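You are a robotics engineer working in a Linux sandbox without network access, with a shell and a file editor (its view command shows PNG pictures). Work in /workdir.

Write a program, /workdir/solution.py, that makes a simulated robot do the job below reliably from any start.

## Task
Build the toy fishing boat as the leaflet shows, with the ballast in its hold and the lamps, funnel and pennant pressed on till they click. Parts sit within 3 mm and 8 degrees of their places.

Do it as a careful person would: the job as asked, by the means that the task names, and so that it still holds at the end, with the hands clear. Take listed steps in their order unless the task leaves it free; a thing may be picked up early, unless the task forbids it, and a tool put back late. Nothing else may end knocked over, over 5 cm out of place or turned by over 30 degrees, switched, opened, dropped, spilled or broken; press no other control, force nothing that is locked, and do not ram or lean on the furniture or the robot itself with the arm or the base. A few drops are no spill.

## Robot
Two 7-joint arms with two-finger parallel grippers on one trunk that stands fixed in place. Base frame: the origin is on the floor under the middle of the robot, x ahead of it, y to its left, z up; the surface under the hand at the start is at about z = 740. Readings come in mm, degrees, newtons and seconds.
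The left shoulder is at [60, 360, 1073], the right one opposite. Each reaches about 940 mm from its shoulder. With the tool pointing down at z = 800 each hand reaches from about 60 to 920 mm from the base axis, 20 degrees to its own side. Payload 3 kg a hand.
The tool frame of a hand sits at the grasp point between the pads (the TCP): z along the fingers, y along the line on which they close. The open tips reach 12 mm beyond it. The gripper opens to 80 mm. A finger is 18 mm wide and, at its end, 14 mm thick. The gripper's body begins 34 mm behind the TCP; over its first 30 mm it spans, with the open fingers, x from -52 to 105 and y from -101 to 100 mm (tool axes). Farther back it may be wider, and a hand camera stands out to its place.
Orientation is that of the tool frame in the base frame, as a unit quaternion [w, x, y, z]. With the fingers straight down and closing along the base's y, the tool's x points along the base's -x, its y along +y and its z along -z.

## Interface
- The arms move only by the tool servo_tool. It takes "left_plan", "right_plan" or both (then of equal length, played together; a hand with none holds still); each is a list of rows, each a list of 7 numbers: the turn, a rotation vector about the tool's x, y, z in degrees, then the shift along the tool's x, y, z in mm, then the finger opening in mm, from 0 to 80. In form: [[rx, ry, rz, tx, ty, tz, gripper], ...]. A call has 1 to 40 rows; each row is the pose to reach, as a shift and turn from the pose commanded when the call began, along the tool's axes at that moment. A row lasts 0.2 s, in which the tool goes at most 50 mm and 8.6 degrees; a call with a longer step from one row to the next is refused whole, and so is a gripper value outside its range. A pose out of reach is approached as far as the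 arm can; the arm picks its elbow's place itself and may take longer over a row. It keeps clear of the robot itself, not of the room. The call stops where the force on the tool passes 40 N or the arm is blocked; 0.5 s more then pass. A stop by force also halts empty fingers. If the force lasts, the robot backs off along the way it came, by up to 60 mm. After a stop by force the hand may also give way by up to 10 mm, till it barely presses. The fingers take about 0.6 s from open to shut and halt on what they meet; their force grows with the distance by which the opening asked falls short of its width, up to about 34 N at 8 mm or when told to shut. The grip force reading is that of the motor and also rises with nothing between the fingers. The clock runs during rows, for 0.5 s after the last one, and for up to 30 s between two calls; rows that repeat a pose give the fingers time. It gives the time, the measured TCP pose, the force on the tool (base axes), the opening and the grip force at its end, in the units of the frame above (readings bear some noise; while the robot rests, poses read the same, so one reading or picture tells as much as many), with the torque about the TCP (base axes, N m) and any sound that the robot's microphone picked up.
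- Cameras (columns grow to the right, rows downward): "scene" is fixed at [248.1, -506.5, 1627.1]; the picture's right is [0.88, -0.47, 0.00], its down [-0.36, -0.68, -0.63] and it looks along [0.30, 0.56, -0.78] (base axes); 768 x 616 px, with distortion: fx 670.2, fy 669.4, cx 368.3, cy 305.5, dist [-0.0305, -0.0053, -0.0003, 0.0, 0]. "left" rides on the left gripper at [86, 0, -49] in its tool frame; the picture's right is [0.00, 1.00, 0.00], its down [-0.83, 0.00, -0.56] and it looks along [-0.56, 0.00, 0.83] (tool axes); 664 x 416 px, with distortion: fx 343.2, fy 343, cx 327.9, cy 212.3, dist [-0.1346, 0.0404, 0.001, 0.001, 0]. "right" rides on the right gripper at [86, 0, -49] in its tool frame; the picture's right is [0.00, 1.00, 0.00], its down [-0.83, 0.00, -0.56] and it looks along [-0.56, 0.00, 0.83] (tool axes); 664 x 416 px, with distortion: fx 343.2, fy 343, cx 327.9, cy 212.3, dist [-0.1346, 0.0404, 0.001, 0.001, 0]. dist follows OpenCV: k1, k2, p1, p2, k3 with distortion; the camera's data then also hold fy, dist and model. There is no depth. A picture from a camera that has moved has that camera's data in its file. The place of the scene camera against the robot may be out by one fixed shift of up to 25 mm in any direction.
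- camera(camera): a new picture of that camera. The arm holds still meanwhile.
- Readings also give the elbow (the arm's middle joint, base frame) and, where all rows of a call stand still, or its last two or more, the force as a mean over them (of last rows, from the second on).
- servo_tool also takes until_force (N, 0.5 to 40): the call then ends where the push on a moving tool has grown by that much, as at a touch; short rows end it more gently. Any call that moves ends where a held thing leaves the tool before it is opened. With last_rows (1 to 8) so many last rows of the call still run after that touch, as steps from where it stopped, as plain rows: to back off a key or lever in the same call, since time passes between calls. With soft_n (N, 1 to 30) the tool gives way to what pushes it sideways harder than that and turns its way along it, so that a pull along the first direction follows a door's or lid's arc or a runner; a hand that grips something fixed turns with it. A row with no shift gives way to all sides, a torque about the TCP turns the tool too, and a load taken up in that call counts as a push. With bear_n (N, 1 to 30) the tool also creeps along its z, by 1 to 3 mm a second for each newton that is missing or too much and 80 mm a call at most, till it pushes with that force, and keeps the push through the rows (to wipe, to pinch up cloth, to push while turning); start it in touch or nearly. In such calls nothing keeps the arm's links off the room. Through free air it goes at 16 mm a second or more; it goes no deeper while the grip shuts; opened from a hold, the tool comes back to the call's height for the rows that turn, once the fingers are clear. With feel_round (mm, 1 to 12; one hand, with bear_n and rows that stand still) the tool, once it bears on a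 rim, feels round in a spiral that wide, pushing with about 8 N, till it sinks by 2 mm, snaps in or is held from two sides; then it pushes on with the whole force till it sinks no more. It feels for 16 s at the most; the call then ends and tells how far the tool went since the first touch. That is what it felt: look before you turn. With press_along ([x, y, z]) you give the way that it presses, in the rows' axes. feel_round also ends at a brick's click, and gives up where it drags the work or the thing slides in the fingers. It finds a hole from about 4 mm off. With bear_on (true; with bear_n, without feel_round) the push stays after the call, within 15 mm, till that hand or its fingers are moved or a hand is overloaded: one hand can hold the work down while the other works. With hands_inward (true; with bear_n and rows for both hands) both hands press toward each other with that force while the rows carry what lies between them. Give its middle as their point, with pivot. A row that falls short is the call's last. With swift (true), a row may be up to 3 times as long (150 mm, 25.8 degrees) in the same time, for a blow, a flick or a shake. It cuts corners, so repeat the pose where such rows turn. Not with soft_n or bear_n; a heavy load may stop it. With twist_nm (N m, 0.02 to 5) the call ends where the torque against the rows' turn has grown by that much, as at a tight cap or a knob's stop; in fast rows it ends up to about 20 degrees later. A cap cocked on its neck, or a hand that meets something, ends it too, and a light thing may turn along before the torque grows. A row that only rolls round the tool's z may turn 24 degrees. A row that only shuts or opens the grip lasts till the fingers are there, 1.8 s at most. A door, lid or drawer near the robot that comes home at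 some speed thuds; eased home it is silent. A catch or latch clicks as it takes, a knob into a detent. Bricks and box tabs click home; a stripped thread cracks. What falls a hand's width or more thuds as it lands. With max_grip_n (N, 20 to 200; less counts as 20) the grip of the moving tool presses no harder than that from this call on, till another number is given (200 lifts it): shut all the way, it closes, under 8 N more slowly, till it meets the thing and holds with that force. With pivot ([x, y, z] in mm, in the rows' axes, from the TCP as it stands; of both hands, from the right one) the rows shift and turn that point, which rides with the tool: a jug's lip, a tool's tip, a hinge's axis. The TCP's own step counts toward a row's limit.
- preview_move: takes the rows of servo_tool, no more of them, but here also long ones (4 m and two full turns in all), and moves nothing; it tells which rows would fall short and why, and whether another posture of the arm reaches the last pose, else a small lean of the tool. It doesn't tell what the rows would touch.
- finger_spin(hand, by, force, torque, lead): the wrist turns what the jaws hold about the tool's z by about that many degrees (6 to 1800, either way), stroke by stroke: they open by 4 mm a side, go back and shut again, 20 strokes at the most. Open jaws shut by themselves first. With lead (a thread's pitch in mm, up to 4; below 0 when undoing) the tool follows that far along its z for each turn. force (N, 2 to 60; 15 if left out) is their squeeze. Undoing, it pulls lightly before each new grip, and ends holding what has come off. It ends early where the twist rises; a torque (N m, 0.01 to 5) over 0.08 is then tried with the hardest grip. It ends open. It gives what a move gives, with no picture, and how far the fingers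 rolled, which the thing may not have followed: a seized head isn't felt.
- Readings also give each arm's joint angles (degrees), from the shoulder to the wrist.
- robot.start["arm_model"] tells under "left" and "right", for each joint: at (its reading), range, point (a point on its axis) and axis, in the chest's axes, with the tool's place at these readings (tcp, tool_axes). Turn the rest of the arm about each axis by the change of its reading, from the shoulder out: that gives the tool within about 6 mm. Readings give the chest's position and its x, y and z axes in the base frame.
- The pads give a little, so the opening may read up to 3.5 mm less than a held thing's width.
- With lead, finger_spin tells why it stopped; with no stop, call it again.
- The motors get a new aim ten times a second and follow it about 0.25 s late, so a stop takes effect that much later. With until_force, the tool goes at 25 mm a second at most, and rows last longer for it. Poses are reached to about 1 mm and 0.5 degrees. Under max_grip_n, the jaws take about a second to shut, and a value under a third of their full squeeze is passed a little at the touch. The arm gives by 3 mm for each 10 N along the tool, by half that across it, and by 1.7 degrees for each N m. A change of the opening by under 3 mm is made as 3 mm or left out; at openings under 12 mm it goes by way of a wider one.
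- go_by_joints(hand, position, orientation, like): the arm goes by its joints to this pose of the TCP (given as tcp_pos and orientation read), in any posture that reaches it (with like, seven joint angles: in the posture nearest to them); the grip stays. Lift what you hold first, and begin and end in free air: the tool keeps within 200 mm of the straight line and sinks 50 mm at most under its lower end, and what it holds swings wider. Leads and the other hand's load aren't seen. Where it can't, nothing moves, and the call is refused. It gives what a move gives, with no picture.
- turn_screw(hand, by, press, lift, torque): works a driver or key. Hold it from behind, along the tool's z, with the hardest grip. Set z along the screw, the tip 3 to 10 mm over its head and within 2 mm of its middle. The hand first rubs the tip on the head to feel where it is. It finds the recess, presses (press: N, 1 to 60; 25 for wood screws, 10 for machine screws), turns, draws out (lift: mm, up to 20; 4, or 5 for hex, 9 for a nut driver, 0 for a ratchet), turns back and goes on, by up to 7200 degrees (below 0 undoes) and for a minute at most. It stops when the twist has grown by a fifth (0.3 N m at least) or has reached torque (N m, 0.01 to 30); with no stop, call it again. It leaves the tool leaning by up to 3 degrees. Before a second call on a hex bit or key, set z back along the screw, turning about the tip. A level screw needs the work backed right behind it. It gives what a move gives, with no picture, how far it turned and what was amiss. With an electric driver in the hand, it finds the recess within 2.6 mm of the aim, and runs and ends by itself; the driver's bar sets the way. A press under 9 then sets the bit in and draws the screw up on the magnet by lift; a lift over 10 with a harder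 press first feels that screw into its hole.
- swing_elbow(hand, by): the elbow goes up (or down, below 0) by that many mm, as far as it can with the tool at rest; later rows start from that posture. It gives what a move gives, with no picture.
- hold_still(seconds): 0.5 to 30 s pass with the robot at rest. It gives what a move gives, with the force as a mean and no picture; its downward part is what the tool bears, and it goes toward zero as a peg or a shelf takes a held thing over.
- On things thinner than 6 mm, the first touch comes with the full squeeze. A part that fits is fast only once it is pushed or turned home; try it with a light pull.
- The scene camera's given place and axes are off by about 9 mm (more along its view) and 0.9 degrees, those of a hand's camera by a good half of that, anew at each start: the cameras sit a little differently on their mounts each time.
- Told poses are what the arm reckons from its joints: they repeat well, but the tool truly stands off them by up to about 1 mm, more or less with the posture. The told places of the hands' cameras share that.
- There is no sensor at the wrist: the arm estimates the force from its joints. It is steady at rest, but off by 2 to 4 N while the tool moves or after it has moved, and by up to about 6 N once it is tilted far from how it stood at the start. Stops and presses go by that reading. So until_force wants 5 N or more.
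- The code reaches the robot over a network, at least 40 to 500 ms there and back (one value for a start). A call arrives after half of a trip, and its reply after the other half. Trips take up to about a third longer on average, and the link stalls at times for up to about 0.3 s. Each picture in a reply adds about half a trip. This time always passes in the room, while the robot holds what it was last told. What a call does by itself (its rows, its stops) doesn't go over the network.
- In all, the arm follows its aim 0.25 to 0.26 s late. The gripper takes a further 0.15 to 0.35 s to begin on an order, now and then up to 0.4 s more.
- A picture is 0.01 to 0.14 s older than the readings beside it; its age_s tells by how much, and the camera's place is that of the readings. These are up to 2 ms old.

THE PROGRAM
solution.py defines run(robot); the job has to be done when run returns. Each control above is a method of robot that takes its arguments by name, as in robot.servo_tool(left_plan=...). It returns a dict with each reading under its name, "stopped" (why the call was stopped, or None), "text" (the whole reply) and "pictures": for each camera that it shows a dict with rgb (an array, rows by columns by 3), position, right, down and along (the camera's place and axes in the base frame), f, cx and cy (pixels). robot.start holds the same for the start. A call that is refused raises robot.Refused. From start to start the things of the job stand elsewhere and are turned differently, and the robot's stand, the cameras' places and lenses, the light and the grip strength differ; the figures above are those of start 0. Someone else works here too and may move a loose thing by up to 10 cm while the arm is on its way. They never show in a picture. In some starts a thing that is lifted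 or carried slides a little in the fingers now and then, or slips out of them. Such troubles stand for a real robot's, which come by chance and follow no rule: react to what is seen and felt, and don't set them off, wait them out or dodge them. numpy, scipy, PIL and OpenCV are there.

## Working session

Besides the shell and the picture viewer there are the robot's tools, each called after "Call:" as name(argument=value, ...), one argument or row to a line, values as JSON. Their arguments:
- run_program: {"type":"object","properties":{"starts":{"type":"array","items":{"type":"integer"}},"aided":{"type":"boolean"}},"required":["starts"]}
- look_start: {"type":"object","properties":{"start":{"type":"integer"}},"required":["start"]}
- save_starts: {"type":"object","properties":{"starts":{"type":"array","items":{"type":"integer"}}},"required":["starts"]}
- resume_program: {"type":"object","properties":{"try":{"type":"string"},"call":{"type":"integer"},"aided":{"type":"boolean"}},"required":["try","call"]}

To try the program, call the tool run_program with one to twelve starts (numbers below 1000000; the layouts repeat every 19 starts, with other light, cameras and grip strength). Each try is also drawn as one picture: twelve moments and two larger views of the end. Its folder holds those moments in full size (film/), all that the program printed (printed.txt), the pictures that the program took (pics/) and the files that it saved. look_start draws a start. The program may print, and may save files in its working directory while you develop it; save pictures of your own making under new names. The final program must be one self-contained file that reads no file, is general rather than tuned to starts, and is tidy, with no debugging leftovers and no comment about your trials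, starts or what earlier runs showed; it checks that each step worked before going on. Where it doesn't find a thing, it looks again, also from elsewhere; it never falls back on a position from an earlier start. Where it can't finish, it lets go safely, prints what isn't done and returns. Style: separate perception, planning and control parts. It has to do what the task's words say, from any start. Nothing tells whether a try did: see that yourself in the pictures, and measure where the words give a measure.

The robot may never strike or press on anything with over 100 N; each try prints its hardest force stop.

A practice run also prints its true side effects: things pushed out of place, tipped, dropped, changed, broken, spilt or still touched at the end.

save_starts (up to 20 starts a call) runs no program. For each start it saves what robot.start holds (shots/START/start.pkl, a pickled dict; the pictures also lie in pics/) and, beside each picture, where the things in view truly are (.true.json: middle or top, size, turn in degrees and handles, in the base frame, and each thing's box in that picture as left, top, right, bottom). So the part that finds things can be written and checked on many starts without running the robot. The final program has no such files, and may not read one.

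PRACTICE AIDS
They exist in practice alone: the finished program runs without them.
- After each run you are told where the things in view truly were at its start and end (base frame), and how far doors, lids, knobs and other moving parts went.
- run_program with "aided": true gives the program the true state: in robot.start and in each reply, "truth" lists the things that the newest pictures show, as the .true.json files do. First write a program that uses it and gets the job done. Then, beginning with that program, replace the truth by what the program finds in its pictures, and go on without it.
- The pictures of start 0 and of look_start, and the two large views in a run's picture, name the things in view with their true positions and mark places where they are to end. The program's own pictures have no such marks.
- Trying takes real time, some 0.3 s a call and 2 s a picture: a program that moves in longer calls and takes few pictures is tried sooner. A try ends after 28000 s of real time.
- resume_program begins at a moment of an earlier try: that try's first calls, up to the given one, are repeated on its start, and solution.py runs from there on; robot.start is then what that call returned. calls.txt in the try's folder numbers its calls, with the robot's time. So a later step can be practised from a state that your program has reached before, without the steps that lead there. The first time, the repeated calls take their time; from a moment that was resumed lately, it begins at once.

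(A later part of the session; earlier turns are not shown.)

```bash
cd /workdir && cat src/3_perception.py
```

```text
# ======================================================================================
# Perception
# ======================================================================================

HULL, STAND, BLOCK, LEAFLET, PAGE = hull_shape(), stand_shape(), block_shape(), leaflet_shape(), page_shape()
COLOUR_RANGES = np.array(list(PALETTE.values()), np.float32)
NEIGHBOURS = np.array([(x, y, 0) for x, y in product((0, -1, 1), repeat=2)], float)
SURE = 0.5      # the least merit of a sighting that is believed
CAMERA_MOUNT = pose((85.9, 0, -48.8), rot('y', -34.22) @ rot('z', 90))


def finger_shape(opening):
    """Both fingers in the tool's frame; their edges are those of the pads that the hand's camera sees best."""
    fingers = Shape(1.5)
    for side in (-1, 1):
        def section(inner, outer, z):
            return rectangle(18, outer - inner, z, (0, side * (opening + inner + outer) / 2))
        for rings in ([section(1.4, 16, -9), section(1.4, 14, 10)], [section(14, 42, -40), section(1.4, 16, -9)]):
            fingers.solids += Shape(50.0).add(rings, 'black', edges=False).solids
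        inner, outer = side * opening / 2, side * (opening / 2 + 9.3)
        fingers.outline(np.array([(9, inner, 9.6), (9, outer, 9.6), (9, outer, -5.6), (9, inner, -5.6)]), (1, 0, 0))
    fingers.edges = fingers.edges[abs(fingers.edges[:, 1]) > opening / 2 + 1.5]
    return fingers


@dataclass(eq=False)
class Camera:
    """What is learnt about a hand camera: how far it sits off its told place, and its colour cast."""
    error: np.ndarray = field(default_factory=lambda: np.zeros(6))
    cast: np.ndarray = None


class View:
    """A hand camera's picture, with the means to look up points of the room in it."""

    def __init__(self, picture, camera, opening):
        u, _, vt = np.linalg.svd(np.array([picture['right'], picture['down'], picture['along']]).T)
        self.camera, self.told = camera, pose(picture['position'], u @ vt)
        self.tool = self.told @ inv(CAMERA_MOUNT)
        self.rgb = np.asarray(picture['rgb'], np.uint8)
        self.size = np.array(self.rgb.shape[1::-1])
        self.focus = np.array([picture['f'], picture.get('fy', picture['f'])])
        self.centre = np.array([picture['cx'], picture['cy']])
        self.lens = picture.get('dist', (0, 0, 0, 0, 0))
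        self.hand = finger_shape(opening)
        self.fingers = moved_solids(self.tool, self.hand.solids)
        self.light = cv2.GaussianBlur(255 * (self.rgb.astype(np.float32) / 255) ** 2.2, (0, 0), 0.6)
        self.tones = self._against_table()

    def _against_table(self):
        """Each pixel's hue, saturation and brightness, measured against the table around it."""
        red, green, blue = np.log(cv2.GaussianBlur(self.rgb.astype(np.float32), (0, 0), 0.8) + 16).transpose(2, 0, 1)
        tones = np.dstack([red - green, blue - green, (red + green + blue) / 3])
        coarse = cv2.resize(tones, None, fx=0.125, fy=0.125, interpolation=cv2.INTER_AREA)
        clear_rows = int(0.72 * len(coarse))
        if self.camera.cast is None:
            casts = coarse[:clear_rows, :, :2].reshape(-1, 2)
            self.camera.cast = casts[cKDTree(casts).query_ball_point(casts, 0.015, return_length=True).argmax()]
        grey = norm(coarse[..., :2] - self.camera.cast, axis=2) < 0.03
        grey[clear_rows:] = False
        usual = np.r_[self.camera.cast, np.median(coarse[grey, 2] if grey.any() else coarse[..., 2])]
        grey = (grey & (abs(coarse[..., 2] - usual[2]) < 0.3)).astype(np.float32)[..., None]
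        local = cv2.GaussianBlur((coarse - usual) * grey, (0, 0), 7) / (cv2.GaussianBlur(grey, (0, 0), 7)[..., None] + 0.05)
        tones -= cv2.resize((local + usual).astype(np.float32), tuple(self.size))
        return np.dstack([np.degrees(np.arctan2(tones[..., 1], tones[..., 0])), np.hypot(tones[..., 0], tones[..., 1]),
                          tones[..., 2]]).astype(np.float16)

    def match(self, pixels, colours):
        """How well the pixels fit the colours (indices into the palette), from 0 to 1."""
        column, row = np.moveaxis(np.clip(np.rint(pixels), 0, self.size - 1).astype(int), -1, 0)
        hue, saturation, brightness = np.moveaxis(self.tones[row, column].astype(np.float32), -1, 0)
        (hue_low, hue_high), (low, high), (dark, bright) = np.moveaxis(COLOUR_RANGES[colours], (-2, -1), (0, 1))
        hue_margin = np.where(hue_high - hue_low < 360, (hue_high - hue_low) / 2 - abs(wrap(hue - (hue_low + hue_high) / 2)), 99)
        margins = (hue_margin / 10, (saturation - low) / (0.6 * abs(low)), (high - saturation) / (0.6 * high),
                   (brightness - dark) / 0.2, (bright - brightness) / 0.2)
        return np.clip(0.5 + np.min(margins, 0), 0, 1)

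    @property
    def frame(self):
        return self.told @ twist(self.camera.error)

    @property
    def eye(self):
        return self.frame[:3, 3]

    def project(self, local):
        """The pixels of points in the camera's frame, and which of them are in the picture."""
        depth = np.maximum(local[..., 2], 1)
        x, y = local[..., 0] / depth, local[..., 1] / depth
        r2 = np.minimum(x * x + y * y, 4)
        k1, k2, p1, p2, k3 = self.lens
        scale = 1 + r2 * (k1 + r2 * (k2 + r2 * k3))
        bent = np.stack([x * scale + 2 * p1 * x * y + p2 * (r2 + 2 * x * x),
                         y * scale + p1 * (r2 + 2 * y * y) + 2 * p2 * x * y], -1)
        pixels = bent * self.focus + self.centre
        return pixels, (depth > 20) & (r2 < 2.3) & (pixels > 4).all(-1) & (pixels < self.size - 5).all(-1)

    def pixels(self, points, blockers=None):
        """The pixels of points in the room, and which of them show."""
        pixels, shown = self.project(apply(inv(self.frame), points))
        if blockers is not None:
            shown[shown] = ~hidden(self.fingers + blockers, self.eye, points[shown], -1.0)
        return pixels, shown

    def nearest_edges(self, pixels, normals, reach, wooden):
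        """How far along each normal the likeliest edge lies, in pixels, and how distinct it is."""
        steps = np.arange(-reach - 1, reach + 1.01, 0.5)
        lines = pixels[:, None] + normals[:, None] * steps[:, None]
        beside = (normals[:, ::-1] * [1, -1])[:, None]
        profile = sum(cv2.remap(self.light, (lines + k * beside).astype(np.float32), None, cv2.INTER_CUBIC,
                                borderMode=cv2.BORDER_REPLICATE) for k in (-1, 0, 1)) / 3
        red, blue = profile[wooden, :, :1], profile[wooden, :, 2:]
        profile[wooden] = np.maximum(red - blue, 0.15 * red)
        slope = norm(profile[:, 2:] - profile[:, :-2], axis=2)
        contrast = slope / (2.2 * ((abs(profile[:, 1:-1]).max(2) + 3) / 255) ** 0.545)
        distinct = np.where(contrast > 5, contrast / (contrast + 15), 0)[:, 1:-1]
        peaks = (slope[:, 1:-1] >= slope[:, :-2]) & (slope[:, 1:-1] > slope[:, 2:])
        merit = peaks * distinct * np.exp(-(steps[2:-2] / reach) ** 2)
        rows, best = np.arange(len(pixels)), merit.argmax(1)
        a, b, c = (slope[rows, best + k] for k in range(3))
        fraction = np.clip(0.5 * (a - c) / np.minimum(a - 2 * b + c, -1e-6), -0.5, 0.5)
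        return steps[best + 2] + fraction / 2, (peaks * distinct)[rows, best]


def edge_evidence(view, frame, shape, placed, blockers, reach):
    """For the shape's edges that show: points, pixels per mm of shift, pixels to go, weights."""
    edges, _ = shape.visible_edges(apply(inv(placed), frame[:3, 3]))
    points = apply(placed, edges[:, :3])
    local = apply(inv(frame), points)
    pixels, shown = view.project(local)
    shown[shown] = ~hidden(blockers, frame[:3, 3], points[shown], -1.0)
    if not shown.any():
        return np.zeros((0, 3)), np.zeros((0, 3)), np.zeros(0), np.zeros(0)
    edges, points, local, pixels = edges[shown], points[shown], local[shown], pixels[shown]
    slopes = np.stack([(view.project(local + 0.01 * axis)[0] - pixels) / 0.01 for axis in frame[:3, :3]], -1)
    along = np.einsum('nij,nj->ni', slopes, edges[:, 3:6] @ placed[:3, :3].T)
    normals = unit(along)[:, ::-1] * [1, -1]
    offsets, weights = view.nearest_edges(pixels, normals, reach, edges[:, 13] > 0)
    seen_length = np.minimum(norm(along, axis=1) / 2, 1)
    return points, np.einsum('ni,nij->nj', normals, slopes), offsets, weights * seen_length


def leverage(points, slopes, frame):
    """How a shift and turn in the frame's axes moves the points across their edges."""
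    return np.c_[slopes @ frame[:3, :3], np.radians(np.cross(points - frame[:3, 3], slopes) @ frame[:3, :3])]


def fit(shape, start, views, spread, blockers, pivot=None, reaches=(5, 3, 2, 1.5), calibrate=False):
    """Moves the shape till its edges lie on those of the pictures.

    spread tells how far it may shift and turn in the pivot's axes. With calibrate, the cameras' errors are
    fitted too, by the shape and by the fingers. Gives the pose and the share of its edges that were found.
    """
    if not views:
        return start, 0.0
    pivot = pose(start[:3, 3]) if pivot is None else pivot
    cameras = list(dict.fromkeys(view.camera for view in views)) if calibrate else []
    spreads = np.array([spread] + [(5, 5, 5, 0.6, 0.6, 0.6)] * len(cameras)
                       + [(0.3, 0.3, 0.3, 0.04, 0.04, 0.04) if len(views) > 2 else (0.05,) * 3 + (0.01,) * 3] * len(views))
    state = np.array([np.zeros(6)] + [camera.error for camera in cameras] + [np.zeros(6)] * len(views))
    stiffness, first_view, found = 1 / spreads.ravel() ** 2, 1 + len(cameras), 0.0
    for reach in reaches:
        placed = pivot @ twist(state[0]) @ inv(pivot) @ start
        rows, gaps, weights, allowed = [], [], [], []
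        for i, view in enumerate(views):
            frame = view.frame @ twist(state[first_view + i])
            points, slopes, gap, weight = edge_evidence(view, frame, shape, placed, view.fingers + blockers, reach)
            row = np.zeros((len(points),) + state.shape)
            row[:, 0] = leverage(points, slopes, pose(state[0, :3] @ pivot[:3, :3].T) @ pivot)
            row[:, first_view + i] = -leverage(points, slopes, frame)
            if calibrate:
                row[:, 1 + cameras.index(view.camera)] = row[:, first_view + i]
            rows.append(row.reshape(len(points), state.size)), gaps.append(gap), weights.append(weight)
            allowed.append(np.maximum(0.8, 0.4 * norm(slopes, axis=1)))
            if calibrate and reach < 10:
                points, slopes, gap, weight = edge_evidence(view, view.frame, view.hand, view.tool, [], 2 * reach)
                row = np.zeros((len(points),) + state.shape)
                row[:, 1 + cameras.index(view.camera)] = -leverage(points, slopes, view.frame)
                rows.append(row.reshape(len(points), state.size) / 2), gaps.append(gap / 2), weights.append(weight)
                allowed.append(np.ones(len(points)))
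        rows, gaps, weights, allowed = map(np.concatenate, (rows, gaps, weights, allowed))
        if len(gaps) < 8:
            return placed, 0.0
        step = np.zeros(state.size)
        for softness in (0.6, 0.4, 0.3, 0.25, 0.25):
            trust = weights / (1 + ((gaps - rows @ step) / (softness * reach)) ** 2) ** 2
            step = np.linalg.solve(rows.T @ (rows * trust[:, None]) + np.diag(stiffness),
                                   rows.T @ (trust * gaps) - stiffness * state.ravel())
        state += step.reshape(state.shape)
        for camera, error in zip(cameras, state[1:]):
            camera.error = error.copy()
        found = np.mean((abs(gaps - rows @ step) < allowed) & (weights > 0))
    return pivot @ twist(state[0]) @ inv(pivot) @ start, found


def spread_out(start, middle, shifts, yaws):
    """The pose turned by every yaw about an upright through its own point, and moved by every shift."""
    middle = apply(start, middle)
    poses = np.array([[pose(middle, rot('z', yaw)) @ pose(-middle) @ start] * len(shifts) for yaw in yaws])
    poses[..., :3, 3] += shifts
    return poses


def colour_gain(shape, poses, views, most=160):
    """For each pose, how much of the shape's image has the right colours, less what has not."""
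    skin = shape.skin[::1 + len(shape.skin) // most]
    colours = skin[:, 6].astype(int)
    axes = np.swapaxes(poses[..., :3, :3], -1, -2)
    points, normals = skin[:, :3] @ axes + poses[..., None, :3, 3], skin[:, 3:6] @ axes
    gain = 0
    for view in views:
        pixels, shown = view.pixels(points)
        facing = np.maximum((unit(view.eye - points) * normals).sum(-1), 0)
        gain = gain + shown * facing * (view.match(pixels, colours) - 0.35)
    return gain @ np.bincount(colours)[colours] ** -0.5


def climb(shape, start, middle, views, reach, swing):
    """The pose near the start where the colours fit best, sought in ever smaller shifts and yaws."""
    for scale in (1, 1, 0.5, 0.5, 0.25, 0.12):
        near = spread_out(start, middle, NEIGHBOURS * reach * scale, np.unique([0, -swing * scale, swing * scale]))
        start = near.reshape(-1, 4, 4)[colour_gain(shape, near, views).argmax()]
    return start


def likeness(shape, placed, views, blockers, colour=None):
    """How well the shape's image has its colours and its surroundings lack this colour, from 0 to 1; and its area."""
    inside, outside, area = [np.zeros((0, 2))], [np.zeros(0)], 0.0
    for view in views:
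        eye = apply(inv(placed), view.eye)
        skin, facing = shape.visible_skin(eye)
        pixels, shown = view.pixels(apply(placed, skin[:, :3]), blockers)
        lit = 0.4 + 0.6 * np.maximum(skin[:, 3:6] @ placed[2, :3], 0)
        inside.append(np.c_[view.match(pixels, skin[:, 6].astype(int)), facing * lit][shown])
        area += facing[shown].sum() / len(views)
        if colour and shape is not HULL:
            edges, bounding = shape.visible_edges(eye)
            rim = edges[bounding]
            side = unit(np.cross(rim[:, 3:6], eye - rim[:, :3]))
            beside = rim[:, :3] + 3.5 * side * np.sign((side * (rim[:, 6:9] + rim[:, 9:12])).sum(1))[:, None]
            beside = beside[~hidden(shape.solids, eye, 2 * beside - eye)]
            pixels, shown = view.pixels(apply(placed, beside), blockers)
            outside.append(view.match(pixels[shown], COLOURS.index(colour)))
    inside, outside = np.concatenate(inside), np.concatenate(outside)
    return inside[:, 0] @ inside[:, 1] / (inside[:, 1].sum() + 2) * (1 - outside.sum() / (len(outside) + 2)), area


def views_of(point, views, blockers, most=3):
    """The nearest views that show a point."""
    seeing = [view for view in views if view.pixels(np.array([point]), blockers)[1][0]]
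    return sorted(seeing, key=lambda view: norm(view.eye - point))[:most]


def colour_map(colour, views, area, floor, height, cell, blockers):
    """A level grid of points over the area, and how well each has the colour where no known thing is seen."""
    x, y = np.meshgrid(np.arange(*area[0], cell), np.arange(*area[1], cell), indexing='ij')
    points = np.stack([x, y, np.full(x.shape, height)], -1)
< truncated lines 258-316 >
...f near:
                poses = spread_out(pose(spot - apply(rest, middle)) @ rest, middle, NEIGHBOURS * 0.2 * size, yaws)
                gains = colour_gain(shape, poses, near) / (len(near) + 0.5)
                guesses.append((merit * gains.max(), poses.reshape(-1, 4, 4)[gains.argmax()], spot, middle, size, alike, near))
    for rank, (_, start, spot, middle, size, alike, near) in enumerate(sorted(guesses, key=lambda guess: -guess[0])):
        best = best_of(found)
        if (best.merit > 0.76 or rank >= 3 + len(rests)) and norm(apply(best.pose, middle) - spot) > size:
            continue
        climbed = climb(shape, start, middle, near, 0.12 * size, 8 * bool(alike))
        here = [settle(shape, climbed, near, blockers, colour, 4 + size / 10)]
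        if 0.15 < here[0].merit < 0.65:
            here.append(settle(shape, pose(spot - apply(climbed, middle)) @ climbed, near, blockers, colour, 8 + size / 5))
        if alike in (1, 2):
            other_way = spread_out(best_of(here).pose, shape.middle, NEIGHBOURS[:1], [180 / alike])[0, 0]
            here.append(settle(shape, other_way, near, blockers, colour, 4 + size / 10))
        found += here
    return best_of(found)


def unlevel(part, level, views, blockers):
    """The best sighting of a part that leans on something, from a level guess at its pose."""
    shape, chance, found = part.shape, np.random.default_rng(0), []
    near = views_of(apply(level, shape.middle), views, blockers, 4)

    def fittest(poses, most):
        return poses[np.argsort(-colour_gain(shape, poses, near))[:most]]

    def scattered(placed, number, shifts, lean, yaw):
        middle = apply(placed, shape.middle)
        yaws, leans = chance.uniform(-yaw, yaw, number), chance.normal(0, (lean, lean, 0), (number, 3))
        places = middle + chance.normal(0, shifts, (number, 3))
        return np.array([placed] + [pose(place, axes @ rot('z', angle)) @ pose(-middle) @ placed
                                    for place, axes, angle in zip(places, turn(leans), yaws)])

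    starts = [raised(level, 4), *fittest(scattered(raised(level, 8), 1200, (4, 4, 7), 22, 180), 8)] if near else ()
    for placed in starts:
        for scale in (1, 1, 0.6, 0.6, 0.3):
            placed = fittest(scattered(placed, 50, 2 * scale, 8 * scale, 12 * scale), 1)[0]
        for _ in range(2):
            placed, edges = fit(shape, placed, near, (6, 6, 6, 15, 15, 15), blockers,
                                pose(apply(placed, shape.middle)), (10, 6, 4, 2.5, 1.5))
        placed, sunk = part.righted(placed), TABLE_Z - apply(placed, shape.corners)[:, 2].min()
        if sunk < 6:
            found.append(Sighting(raised(placed, max(sunk, 0)), 0.8 * edges,
                                  *likeness(shape, placed, near, blockers, part.colours[0])))
    return best_of(found)


def find_leaflet(views):
    shifts = [(x, y, 0) for x, y in product(range(660, 1040, 20), range(-400, 450, 40))]
    poses = spread_out(pose(TABLE_Z * UP), np.zeros(3), shifts, range(-20, 21, 5))
    gains = colour_gain(PAGE, poses, views)
    starts = [climb(PAGE, poses[i, gains[i].argmax()], np.zeros(3), views, 12, 2) for i in np.argsort(-gains.max(1))[:3]]
    return settle(PAGE, best_of(settle(PAGE, start, views, [], reach=16) for start in starts).pose, views, [], reach=12)


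def find_clutter(views, blockers):
    """Points that fill the space over whatever is neither table nor a known thing."""
    x, y = np.meshgrid(np.arange(480, 1200, 8.0), np.arange(-900, 900, 8.0), indexing='ij')
    ground = np.stack([x, y, np.full(x.shape, TABLE_Z)], -1)
    seen, bare = np.zeros(x.shape), np.zeros(x.shape)
    for view in views:
        pixels, shown = view.pixels(ground, blockers)
        seen, bare = seen + shown, np.maximum(bare, shown * view.match(pixels, COLOURS.index('table')))
    taken = cv2.morphologyEx(np.uint8((seen > 0) & (bare < 0.3)), cv2.MORPH_OPEN, np.ones((6, 6)))
    rim = ground[(taken > cv2.erode(taken, np.ones((3, 3))))]
    return (rim[:, None] + np.arange(0, 260, 16)[:, None] * UP).reshape(-1, 3)


def find_in_hand(part, grip, hold, view):
    """An upright part's pose in the tool's frame, sought from where it was gripped and from where it may have slid."""
    gripped = view.tool @ hold
    ahead = unit(np.cross(view.tool[:3, 1], gripped[:3, 2]))
    pivot = pose(apply(gripped, grip.point), np.array([ahead, np.cross(gripped[:3, 2], ahead), gripped[:3, 2]]).T)
    spins = (0, -3, 3, -7, 7) if part.turns and not grip.across and grip.around[2] else (0,)
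    lean = 1.5 if part.name == 'mast' else 0.1

    def attempt(shift, spin, slide=0, swing=None):
        start = pivot @ pose((shift, 0, -slide), rot('y', swing or 0) @ rot('z', spin)) @ inv(pivot) @ gripped
        spread = (0.7, 0.3, 1 if slide else 0.12, lean, lean if swing is None else 2, 0.6 * len(spins))
        placed, found = fit(part.shape, start, [view], spread, [], pivot, (6, 4, 2.5, 1.5))
        off = twist_of(inv(pivot) @ placed @ inv(gripped) @ pivot)
        oddness = 0.02 * off[0] ** 2 + 0.1 * bool(slide) + 0.06 * (swing is not None) + abs(off[4:]) @ (0.012, 0.008)
        return found - oddness, off[5], Sighting(inv(view.tool) @ placed, found)

    merit, spin, best = max((attempt(*how) for how in product((0, -1, 1, -2, 2), spins)), key=itemgetter(0))
    others = product((0,), (spin,), (0, 2, 4, 6, 9), (None, -8, -3, 3, 8)) if merit < 0.85 else ()
    return max([(merit, spin, best)] + [attempt(*how) for how in others], key=itemgetter(0))[2]


def around(point, reach):
    return (point[0] - reach, point[0] + reach), (point[1] - reach, point[1] + reach)


class Scene:
    """What is known of the things in the room."""
    AREA = ((270, 1020), (-640, 700))

    def __init__(self):
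        self.fixed = {}     # the hull, its stand, the leaflet and the mast's block: their poses by their shapes
        self.loose = {}     # the poses of loose parts
        self.fitted = {}    # the poses of fitted parts, on the hull
        self.tumbled = set()    # the parts that may have fallen
        self.clutter = np.zeros((0, 3))

    @property
    def hull(self):
        return self.fixed[HULL]

    def things(self, without=None):
        things = list(self.fixed.items()) + [(part.shape, placed) for part, placed in self.loose.items()]
        things += [(part.shape, self.hull @ placed) for part, placed in self.fitted.items()]
        return [(shape, placed) for shape, placed in things if shape is not without]

    def blockers(self, without=None):
        return [solid for shape, placed in self.things(without) for solid in moved_solids(placed, shape.solids)]

    def obstacles(self, without=None):
        """Points on everything that stands about, each with the room to be added to it."""
        rooms = {LEAFLET: 10, STAND: 2}
        clouds = [(apply(placed, shape.cloud), rooms.get(shape, 0)) for shape, placed in self.things(without)]
        return np.vstack([np.c_[cloud, np.full(len(cloud), room)] for cloud, room in clouds + [(self.clutter, 8)]])

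    def seat(self, part):
        if part.on_mast:
            return self.hull @ self.fitted[self.mast] @ pose(part.seat)
        return self.hull @ pose(part.seat)

    @property
    def mast(self):
        return next(part for part in self.fitted if part.name == 'mast')

    def find_hull(self, views):
        hull = search(HULL, 'wood', [pose((TABLE_Z + DECK_HEIGHT) * UP)], 1, views, self.AREA, [])
        leaflet = find_leaflet(views)
        sightings = {HULL: hull, STAND: hull, LEAFLET: leaflet}
        self.fixed.update({shape: found.pose for shape, found in sightings.items() if found.merit > 0.3})
        return HULL in self.fixed

    def calibrate(self, views):
        """Learns how the cameras sit on their mounts from many views of the hull."""
        hull, _ = fit(HULL, self.hull, views, (8, 8, 0.7, 0.1, 0.1, 3), [],
                      reaches=(16, 10, 6, 4, 3, 2, 1.5, 1.5), calibrate=True)
        self.fixed.update({HULL: hull, STAND: hull})

    def take_stock(self, parts, views):
        """Finds the parts, the larger ones first so that they aren't taken for smaller ones."""
        self.find_block(views, self.AREA)
        for part in sorted(parts, key=lambda part: -len(part.shape.skin) * part.shape.spacing ** 2):
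            self.note_loose(part, self.on_table(part, views, self.AREA))
        self.clutter = find_clutter(views, self.blockers())

    def find_block(self, views, area):
        block = search(BLOCK, 'wood', [pose(TABLE_Z * UP)], 4, views, area, self.blockers(BLOCK))
        if block.merit > SURE:
            self.fixed[BLOCK] = block.pose

    def on_table(self, part, views, area, height=TABLE_Z):
        """The best sighting of a part in an area of the table, or of another level."""
        rests = [raised(rest, height) for rest in part.rests[:None if part in self.tumbled else 1 + len(part.sides)]]
        if part.name == 'mast' and height == TABLE_Z:
            self.find_block(views, area)
            rests[0] = raised(rests[0], BLOCK_FLOOR)
        found = []
        for colour in part.colours:
            if best_of(found).merit < 0.7:
                found.append(search(part.shape, colour, rests, part.turns, views, area, self.blockers(part.shape)))
        return best_of(found)

    def note_loose(self, part, sighting, least=SURE):
        if sighting.merit > least:
            self.loose[part] = sighting.pose
        return sighting.merit > least

    def find_fallen(self, part, views, area):
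        """Searches an area for a part that may lie on the stand or the boat, too, and may lean."""
        blockers, found = self.blockers(part.shape), [self.on_table(part, views, area)]
        if found[0].edges < 0.8 or found[0].colours < 0.6:
            tops = {TABLE_Z + STAND_TOP, self.hull[2, 3]}
            tops |= {self.hull[2, 3] + apply(placed, other.shape.corners)[:, 2].max()
                     for other, placed in self.fitted.items() if other.name in ('deck house', 'roof')}
            found += [self.on_table(part, views, area, top) for top in tops]
            found += [unlevel(part, level.pose, views, blockers) for level in found if level.merit > 0.1]
            others = cKDTree(self.obstacles(part.shape)[:, :3])
            found[1:] = [one for one in found[1:] if others.query(apply(one.pose, part.shape.cloud))[0].min() < 7]
        return self.note_loose(part, best_of(found))

    def recognise(self, part, views):
        """Refines a loose part's pose, or finds it anew nearby; tells whether the newest view shows it."""
        blockers, known = self.blockers(part.shape), self.loose[part]
        flat = norm(twist_of(inv(known) @ part.settled(known))) < 2.5
        found = settle(part.shape, known, views, blockers, part.colours[0], 8, 0.25 if flat else 3)
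        newest = settle(part.shape, found.pose, views[-1:], blockers, part.colours[0], 2)
        if newest.edges < 0.85 or part in self.tumbled:
            other = self.on_table(part, views[-1:], around(apply(known, part.shape.middle), 130))
            if other.weight > 1.07 * newest.weight and self.note_loose(part, other, max(SURE, newest.merit - 0.1)):
                del views[:-1]
                return True
        idle_spin = 0 if part.turns else twist_of(inv(known) @ found.pose)[5]
        self.loose[part] = found.pose @ pose(axes=rot('z', -idle_spin))
        return newest.merit > SURE or newest.edges > 0.65

    def refresh(self, view, besides):
        """Follows up the other loose parts if they aren't where this view should show them."""
        for part, placed in list(self.loose.items()):
            middle, blockers = apply(placed, part.shape.middle), self.blockers(part.shape)
            if part is not besides and view.pixels(apply(placed, part.shape.corners), blockers)[1].mean() > 0.7:
                if likeness(part.shape, placed, [view], blockers)[0] < 0.25:
                    self.note_loose(part, self.on_table(part, [view], around(middle, 150)), 0.62)

    def track_boat(self, views):
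        """Refines the hull's pose by its own edges and those of the parts on it; tells whether the views show it."""
        boat, others = Shape().join(HULL, np.eye(4)), []
        for part, placed in self.fitted.items():
            if part.name in ('net drum', 'mast') or part.on_mast:
                others += moved_solids(self.hull @ placed, part.shape.solids)
            else:
                boat.join(part.shape, placed)
        level = pose(np.r_[self.hull[:2, 3], TABLE_Z + DECK_HEIGHT], rot('z', heading(self.hull[:3, 0])))
        for shift, reaches in ((1, (6, 4, 2.5, 1.5)), (6, (24, 16, 10, 6, 4, 2.5, 1.5))):
            hull, found = fit(boat, level, views, (shift, shift, 0.2, 0.03, 0.03, 0.3 * shift), others, reaches=reaches)
            if found > 0.4:
                self.fixed[HULL] = hull
                return True
        return False

    def track_mast(self, views):
        """Refines how the mast leans and is turned in its hole; tells whether the views show it."""
        mast, rig = self.mast, Shape().join(self.mast.shape, np.eye(4))
        riders = [part for part in self.fitted if part.on_mast]
        for part in riders:
            rig.join(part.shape, pose(part.seat))
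        solids = [solid for part, placed in self.fitted.items() if part is not mast and not part.on_mast
                  for solid in moved_solids(self.hull @ placed, part.shape.solids)]
        solids += moved_solids(self.hull, HULL.solids)
        spins = (0, -4, 4, -9, 9, -16, 16) if any(part.turns for part in riders) else (0,)
        placed, found = max((fit(rig, self.hull @ pose(mast.seat, rot('z', spin)), views, (0.3, 0.3, 0.1, 2, 2, len(spins) - 0.99),
                                 solids, reaches=(16, 10, 6, 4, 2.5, 1.5)) for spin in spins), key=itemgetter(1))
        if found > 0.4:
            self.fitted[mast] = inv(self.hull) @ placed
            self.fitted.update({part: self.fitted[mast] @ pose(part.seat) for part in riders})
        return found > 0.4

    def confirm(self, part, goal, views):
        """Notes a part as fitted if the views show it on its seat, turned about as the goal is. The boat may have slid."""
        on_hull = inv(self.hull) @ goal
        for _ in range(2):
            goal = self.hull @ on_hull
            seen, edges = fit(part.shape, goal, views, (2, 2, 1, 2, 2, 4), self.blockers(part.shape),
                              reaches=(8, 5, 3, 2, 1.5))
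            off = twist_of(inv(goal) @ seen)
            if edges > 0.4 and norm(off[:3]) < 3.5 and norm(off[3:5]) < 8:
                self.note_fitted(part, goal @ pose(axes=rot('z', off[5])))
            if part in self.fitted or not self.track_boat(views):
                break
        return part in self.fitted

    def note_fitted(self, part, goal):
        self.fitted[part] = inv(self.hull) @ (goal if part.turns else self.seat(part))
        self.loose.pop(part, None)
```

```bash
cd /workdir && cat ed.py dev_common.py dev/wrap.py dev/slip.py build.sh sl.py
```

```text
def sub(f,a,b,n=1):
    import glob
    f=glob.glob(f'/workdir/src/{f}_*.py')[0] if isinstance(f,int) else f
    s=open(f).read(); assert s.count(a)>=1,(f,a); assert n==0 or s.count(a)==n,(f,a,s.count(a)); open(f,'w').write(s.replace(a,b))
def between(f,a,b,new):
    import glob
    f=glob.glob(f'/workdir/src/{f}_*.py')[0] if isinstance(f,int) else f
    s=open(f).read(); assert s.count(a)==1,(f,a,s.count(a)); i=s.index(a); j=s.index(b,i+1) if b else len(s); open(f,'w').write(s[:i]+new+s[j:])
import os
os.environ['OMP_NUM_THREADS']=os.environ['OPENBLAS_NUM_THREADS']='1'
import sys,pickle,time,json
import numpy as np, cv2
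np.set_printoptions(suppress=True,linewidth=220,precision=2)
import glob
def load(n=9):
    src=''.join(open(f).read() for f in sorted(glob.glob('/workdir/src/[0-9]_*.py'))[:n])
    import os; open(f'/workdir/dev/boat{os.getpid()}.tmp','w').write(src); os.replace(f'/workdir/dev/boat{os.getpid()}.tmp','/workdir/dev/boat.py'); sys.dont_write_bytecode=True; sys.path.insert(0,'/workdir/dev'); import boat; return boat
NAMES={'ballast':'ballast weight','lifebuoy':'toy lifebuoy','funnel':'ship funnel','roof':'wheelhouse roof'}
def true_pose(B,part,t):
    c=np.array(t['centre']); 
    if t['tilt']<45: T=B.pose(c,B.rot('z',t['yaw']))
    elif part.name=='pennant':
        R=part.rests[1][:3,:3]; R=B.rot('z',t['yaw']-B.heading(R[:,0]))@R; T=B.pose(c,R)
    else:
        R=part.rests[1][:3,:3]; R=B.rot('z',t['yaw']-B.heading(R[:,2]))@R; T=B.pose(c,R)
    return T@B.pose(-part.shape.middle)

def views_of(B,S,start,cams=None):
    if cams is None:
        cal=pickle.load(open('/workdir/dev/cal.pkl','rb'))[start]
        cams={'left':B.Camera(cal[1]),'right':B.Camera(cal[2])}
    return [B.View(s['pic'],cams[s['side']],s['o'][s['side']+'_width']) for s in S],cams
def overlay(B,v,items,scale=2,crop=None,pad=15,gam=1.0):
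    U=[]
    for shape,T in items:
        e,_=shape.visible_edges(B.apply(np.linalg.inv(T),v.eye)); uv,ok=v.pixels(B.apply(T,e[:,:3]),[]); U.append(uv[ok])
    uv=np.concatenate(U)
    if crop is None and len(uv): crop=(int(max(0,uv[:,0].min()-pad)),int(max(0,uv[:,1].min()-pad)),int(min(664,uv[:,0].max()+pad)),int(min(416,uv[:,1].max()+pad)))
    if crop is None or crop=='all': crop=(0,0,664,416)
    im=(255*(v.rgb[crop[1]:crop[3],crop[0]:crop[2],::-1]/255)**gam).astype(np.uint8)
    im=cv2.resize(im,None,fx=scale,fy=scale,interpolation=cv2.INTER_CUBIC if scale>1 else cv2.INTER_AREA)
    for p in (uv-crop[:2]+.5)*scale-.5: cv2.circle(im,(int(p[0]*16),int(p[1]*16)),12,(255,0,255),-1,cv2.LINE_AA,4)
    return im

class Run:
    def __init__(s,B,name):
        s.B=B; s.dir=glob.glob(f'/workdir/runs/{name}*')[0]; s.P={p['call']:p for p in pickle.load(open(s.dir+'/pics.pkl','rb'))}; s.K={p.name:p for p in B.kit()}
        s.cams={}; F=[f[:-4] for f in sorted(glob.glob(s.dir+'/pics/*.png'),key=lambda f:int(f.split('/')[-1].split('_')[0])) if '/000_' not in f]; s.F=dict(zip(s.P,F[-len(s.P):]))
        for p in s.P.values(): s.cams[p['side']]=B.Camera(p['error'],p['cast'])
    def view(s,n):
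        p=s.P[n]; j=json.load(open(s.F[n]+'.json')); j['rgb']=cv2.imread(s.F[n]+'.png')[...,::-1].copy()
        return s.B.View(j,s.cams[p['side']],p['width'])
    def scene(s,n):
        B=s.B; p=s.P[n]; sc=B.Scene(); sc.fixed={k:p[m] for k,m in((B.HULL,'hull'),(B.BLOCK,'block'),(B.LEAFLET,'leaflet')) if p[m] is not None}
        sc.fixed[B.STAND]=p["hull"]
        sc.loose={s.K[k]:T for k,T in p['loose'].items()}; sc.fitted={s.K[k]:T for k,T in p['fitted'].items()}; return sc


# ---- development wrapper (not part of the final file) ----
import pickle as _pickle, time as _time, traceback as _tb, builtins as _bi
np.set_printoptions(suppress=True, linewidth=220, precision=2)
_S = dict(clock=0, calls=0, truth={}, pics=[], t0=_time.time())
def _log(*a):
    with open('log.txt', 'a') as f: _bi.print(f"{_S['calls']:4d} {_S['clock']:6.1f}", *a, file=f)
def print(*a):
    import sys
    _log('PRINT', *a); _bi.print(*a)
    if sys.exc_info()[0] not in (None, Setback): _log('PRINT', _tb.format_exc()[-900:])
def _yt(T): return f"{T[:3,3].round(1)} y{heading(-T[:3,0]):.0f} t{np.degrees(np.arcsin(T[2,0])):.0f}"
_NAMES={'ballast':'ballast weight','lifebuoy':'toy lifebuoy','funnel':'ship funnel','roof':'wheelhouse roof'}
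def _err(part, T):
    t = _S['truth'].get(_NAMES.get(part.name, part.name))
    if not t: return ''
    return f"ERR {apply(T, part.shape.middle) - t['centre']} tilt {t['tilt']}/{angle_between(T[:3,2],UP):.0f} yaw {t['yaw']}/{heading(T[:3,0]):.0f}"
class _Robot:
    def __init__(s, r): s.r = r; s.start = r.start; s.Refused = r.Refused
    def __getattr__(s, name):
        def call(**kw):
            try: o = getattr(s.r, name)(**kw)
            except s.r.Refused as e:
                _log('REFUSED', name, e); raise
            _S['calls'] += 1; _S['clock'] = o.get('clock', _S['clock'])
            if name == 'camera':
                _S['truth'] = {t['name']: t for t in o.get('truth') or []}
            else:
                side = kw.get('hand') or ('left' if 'left_plan' in kw else 'right')
                extra = [l[:110] for l in o['text'].split('\n') if not l.startswith(('left_', 'right_', 'chest', 'clock')) and 'joints allow' not in l]
                _log('  ', name[:5], side[0], len(kw.get(side + '_plan', ())), kw.get('until_force', 'feel' if 'feel_round' in kw else ''), o[side + '_tcp_pos'], 'F', o[side + '_force'], 'w', o[side + '_width'], 'q', np.round(o[side + '_joint angles']).astype(int), 'el', int(o[side + '_elbow'][1]), *extra)
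            return o
        return call
def _hook(owner, name, after):
    f = owner[name] if isinstance(owner, dict) else getattr(owner, name)
    def g(*a, **k):
        t = _time.time(); r = f(*a, **k); m = after(r, *a, **k)
        if m is not None: _log(name, m, f'({_time.time() - t:.1f}s)')
        return r
    owner.__setitem__(name, g) if isinstance(owner, dict) else setattr(owner, name, g)
_G = globals()
_hook(Planner, 'next_move', lambda m, s, p: f"== {p.name} " + (f"{m.side} cost {m.cost:.1f} w{m.grip.width} {_yt(m.pick)} > {_yt(m.put)} final {m.final}" if m else 'NONE'))
_hook(Planner, 'route', lambda r, s, side, a, q, b, *x, **k: f"{side} to {_yt(b)} " + (f"rows {len(r.path)} top {max(t[2,3] for t in r.path):.0f} room {r.room:.0f} {'' if r.within_limits else 'STRAINED'} {'' if r.elbow_up else 'ELBOW'}" if r else 'NONE'))
_hook(Scene, 'recognise', lambda r, s, p, v: f"{p.name} {r} {s.loose[p][:3,3]} {_err(p, s.loose[p])}")
_hook(Scene, 'note_loose', lambda r, s, p, g, *a: f"{p.name} {r} e{g.edges:.2f} c{g.colours:.2f} {g.pose[:3,3]} up {g.pose[2,2]:.1f}")
_hook(Scene, 'find_fallen', lambda r, s, p, v, *a: f"{p.name} {r} " + (f"{s.loose[p][:3,3]} up {s.loose[p][2,:3]} {_err(p, s.loose[p])}" if r else ''))
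_hook(Scene, 'calibrate', lambda r, s, v: f"{r} {s.hull[:3,3]} {heading(s.hull[:3,0]):.2f} " + str([c.error for c in dict.fromkeys(x.camera for x in v)]))
_hook(Scene, 'track_boat', lambda r, s, v: f"{r} {s.hull[:3,3]} {heading(s.hull[:3,0]):.2f} ")
_hook(Scene, 'track_mast', lambda r, s, v: f"{r} {twist_of(s.fitted[s.mast])} {_S.get('fit', '')[:5]} {_err(s.mast, s.hull @ s.fitted[s.mast])} " + ''.join(_err(p, s.hull @ T) for p, T in s.fitted.items() if p.name == 'pennant'))
_hook(Scene, 'confirm', lambda r, s, p, T, v: f"{p.name} {r} {_S.get('fit', '')} {_err(p, T)}")
_hook(_G, 'fit', lambda r, sh, T, *a, **k: _S.update(fit=f"e{r[1]:.2f} off {twist_of(inv(T) @ r[0])}"))
_hook(_G, 'find_in_hand', lambda r, p, g, h, v: f"{p.name} e{r.edges:.2f} G{_err(p, v.tool @ h)} change {r.pose[:3,3] - h[:3,3]} {turn_of(r.pose @ inv(h))} {_err(p, v.tool @ r.pose)}")
_hook(_G, 'settle', lambda r, sh, g, v, b, c=None, reach=5, lean=0: f"e{r.edges:.2f} c{r.colours:.2f}" if reach == 2 else None)
_hook(Builder, 'insert', lambda r, s, arm, move, off: f"{move.part.name} {r} {(arm.tool @ move.hold)[:3, 3] - move.goal[:3, 3]}")
def _looked(v, arm):
    b = _S.get('builder'); sc = b.scene
    _S['pics'].append(dict(call=_S['calls'], side=arm.side, width=arm.width, error=arm.camera.error.copy(), cast=arm.camera.cast, truth=_S['truth'],
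        hull=sc.fixed.get(HULL), block=sc.fixed.get(BLOCK), leaflet=sc.fixed.get(LEAFLET), loose={p.name: T for p, T in sc.loose.items()}, fitted={p.name: T for p, T in sc.fitted.items()}))
    return arm.side[0]
_hook(Arm, 'look', _looked)
_hook(Builder, '__init__', lambda r, s, robot: _S.update(builder=s))
_run = run
def run(robot):
    try: _run(_Robot(robot))
    except Exception:
        print(_tb.format_exc()[-1500:])
    finally:
        _pickle.dump(_S['pics'], open('pics.pkl', 'wb')); print(f"calls {_S['calls']} pictures {len(_S['pics'])} clock {_S['clock']} real {_time.time() - _S['t0']:.0f}")


import random as _random
_get = _Robot.__getattr__
_dropped = {}
def _getattr(s, name):
    call = _get(s, name)
    if name != 'servo_tool': return call
    def g(**kw):
        b = _S['builder']; side = 'left' if 'left_plan' in kw else 'right'; arm = b.arms[side]; rows = kw[side + '_plan']
        if arm.held and len(rows) >= 8 and 'until_force' not in kw and _dropped.get(arm.held.part, 0) < 1 and _random.random() < 0.45:
            _dropped[arm.held.part] = 1; k = _random.randrange(0, len(rows) - 5)
            for r in rows[k:k + 4]: r[6] = min(80, arm.width + 12)
            _log('PRINT DROP', arm.held.part.name, k, len(rows), (arm.tool @ pose(rows[k + 2][3:6]))[:3, 3].round())
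            if len(rows) - k < 12 and len(rows) < 34: rows += [list(rows[-1]) for _ in range(5)]
        return call(**kw)
    return g
_Robot.__getattr__ = _getattr
def _build(self):
    self.survey(); _random.seed(int(self.scene.hull[0, 3] * 1000)); K = {p.name: p for p in self.parts}; self.TRIES = 5
    needs = {'hatch cover': 'ballast', 'funnel': 'deck house', 'wheelhouse': 'deck house', 'roof': 'wheelhouse', 'roof lamp': 'roof', 'lookout tub': 'mast', 'pennant': 'lookout tub'}
    for part in self.parts:
        if part.name not in needs or K[needs[part.name]] in self.scene.fitted:
            if not self.install(part): print('GAVE UP', part.name)
    for arm in self.arms.values():
        with suppress(Setback): self.park(arm)
    return [part for part in self.parts if part not in self.scene.fitted]
Builder.build = _build
def print(*a):
    import sys
    _log('PRINT', *a)
    if ':' not in a[0] or 'Not done' in a[0]: _bi.print(*a)
    if sys.exc_info()[0] not in (None, Setback): _log('PRINT', _tb.format_exc()[-900:])
#!/bin/bash
cd /workdir
cat src/[0-9]_*.py > solution.py
[ "$1" = final ] || cat dev/wrap.py >> solution.py
[ -n "$2" ] && cat $2 >> solution.py
python3 -c "import ast;ast.parse(open('/workdir/solution.py').read())" && wc -l solution.py
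import re,glob,sys
for f in sorted(glob.glob(f'/workdir/runs/{sys.argv[1]}*/log.txt')):
    print('==',f[14:25],end='')
    for l in open(f):
        w=l.split()
        if 'PRINT DROP' in l: print('\n',w[0],re.sub(' +',' ',l.split('DROP')[1].strip()),end='')
        elif 'PRINT' in l and not re.search('slipped|calls|is built',l): print(f' <{w[0]} '+l.split('PRINT')[1].strip()[:70]+'>',end='')
        elif 'find_fallen' in l:
            m=re.search(r'True \[(.*?)\] up \[(.*?)\]( ERR \[(.*?)\] tilt (\S+))?',l)
            print(f" [z{float(m[1].split()[2]):.0f} "+(f"t{m[5]} e{max(abs(float(x)) for x in m[4].split()):.0f}" if m[3] else 'no truth')+']' if m else ' [-]',end='')
        elif re.search(r'== .* final False',l): print(' m',end='')
    print()
```

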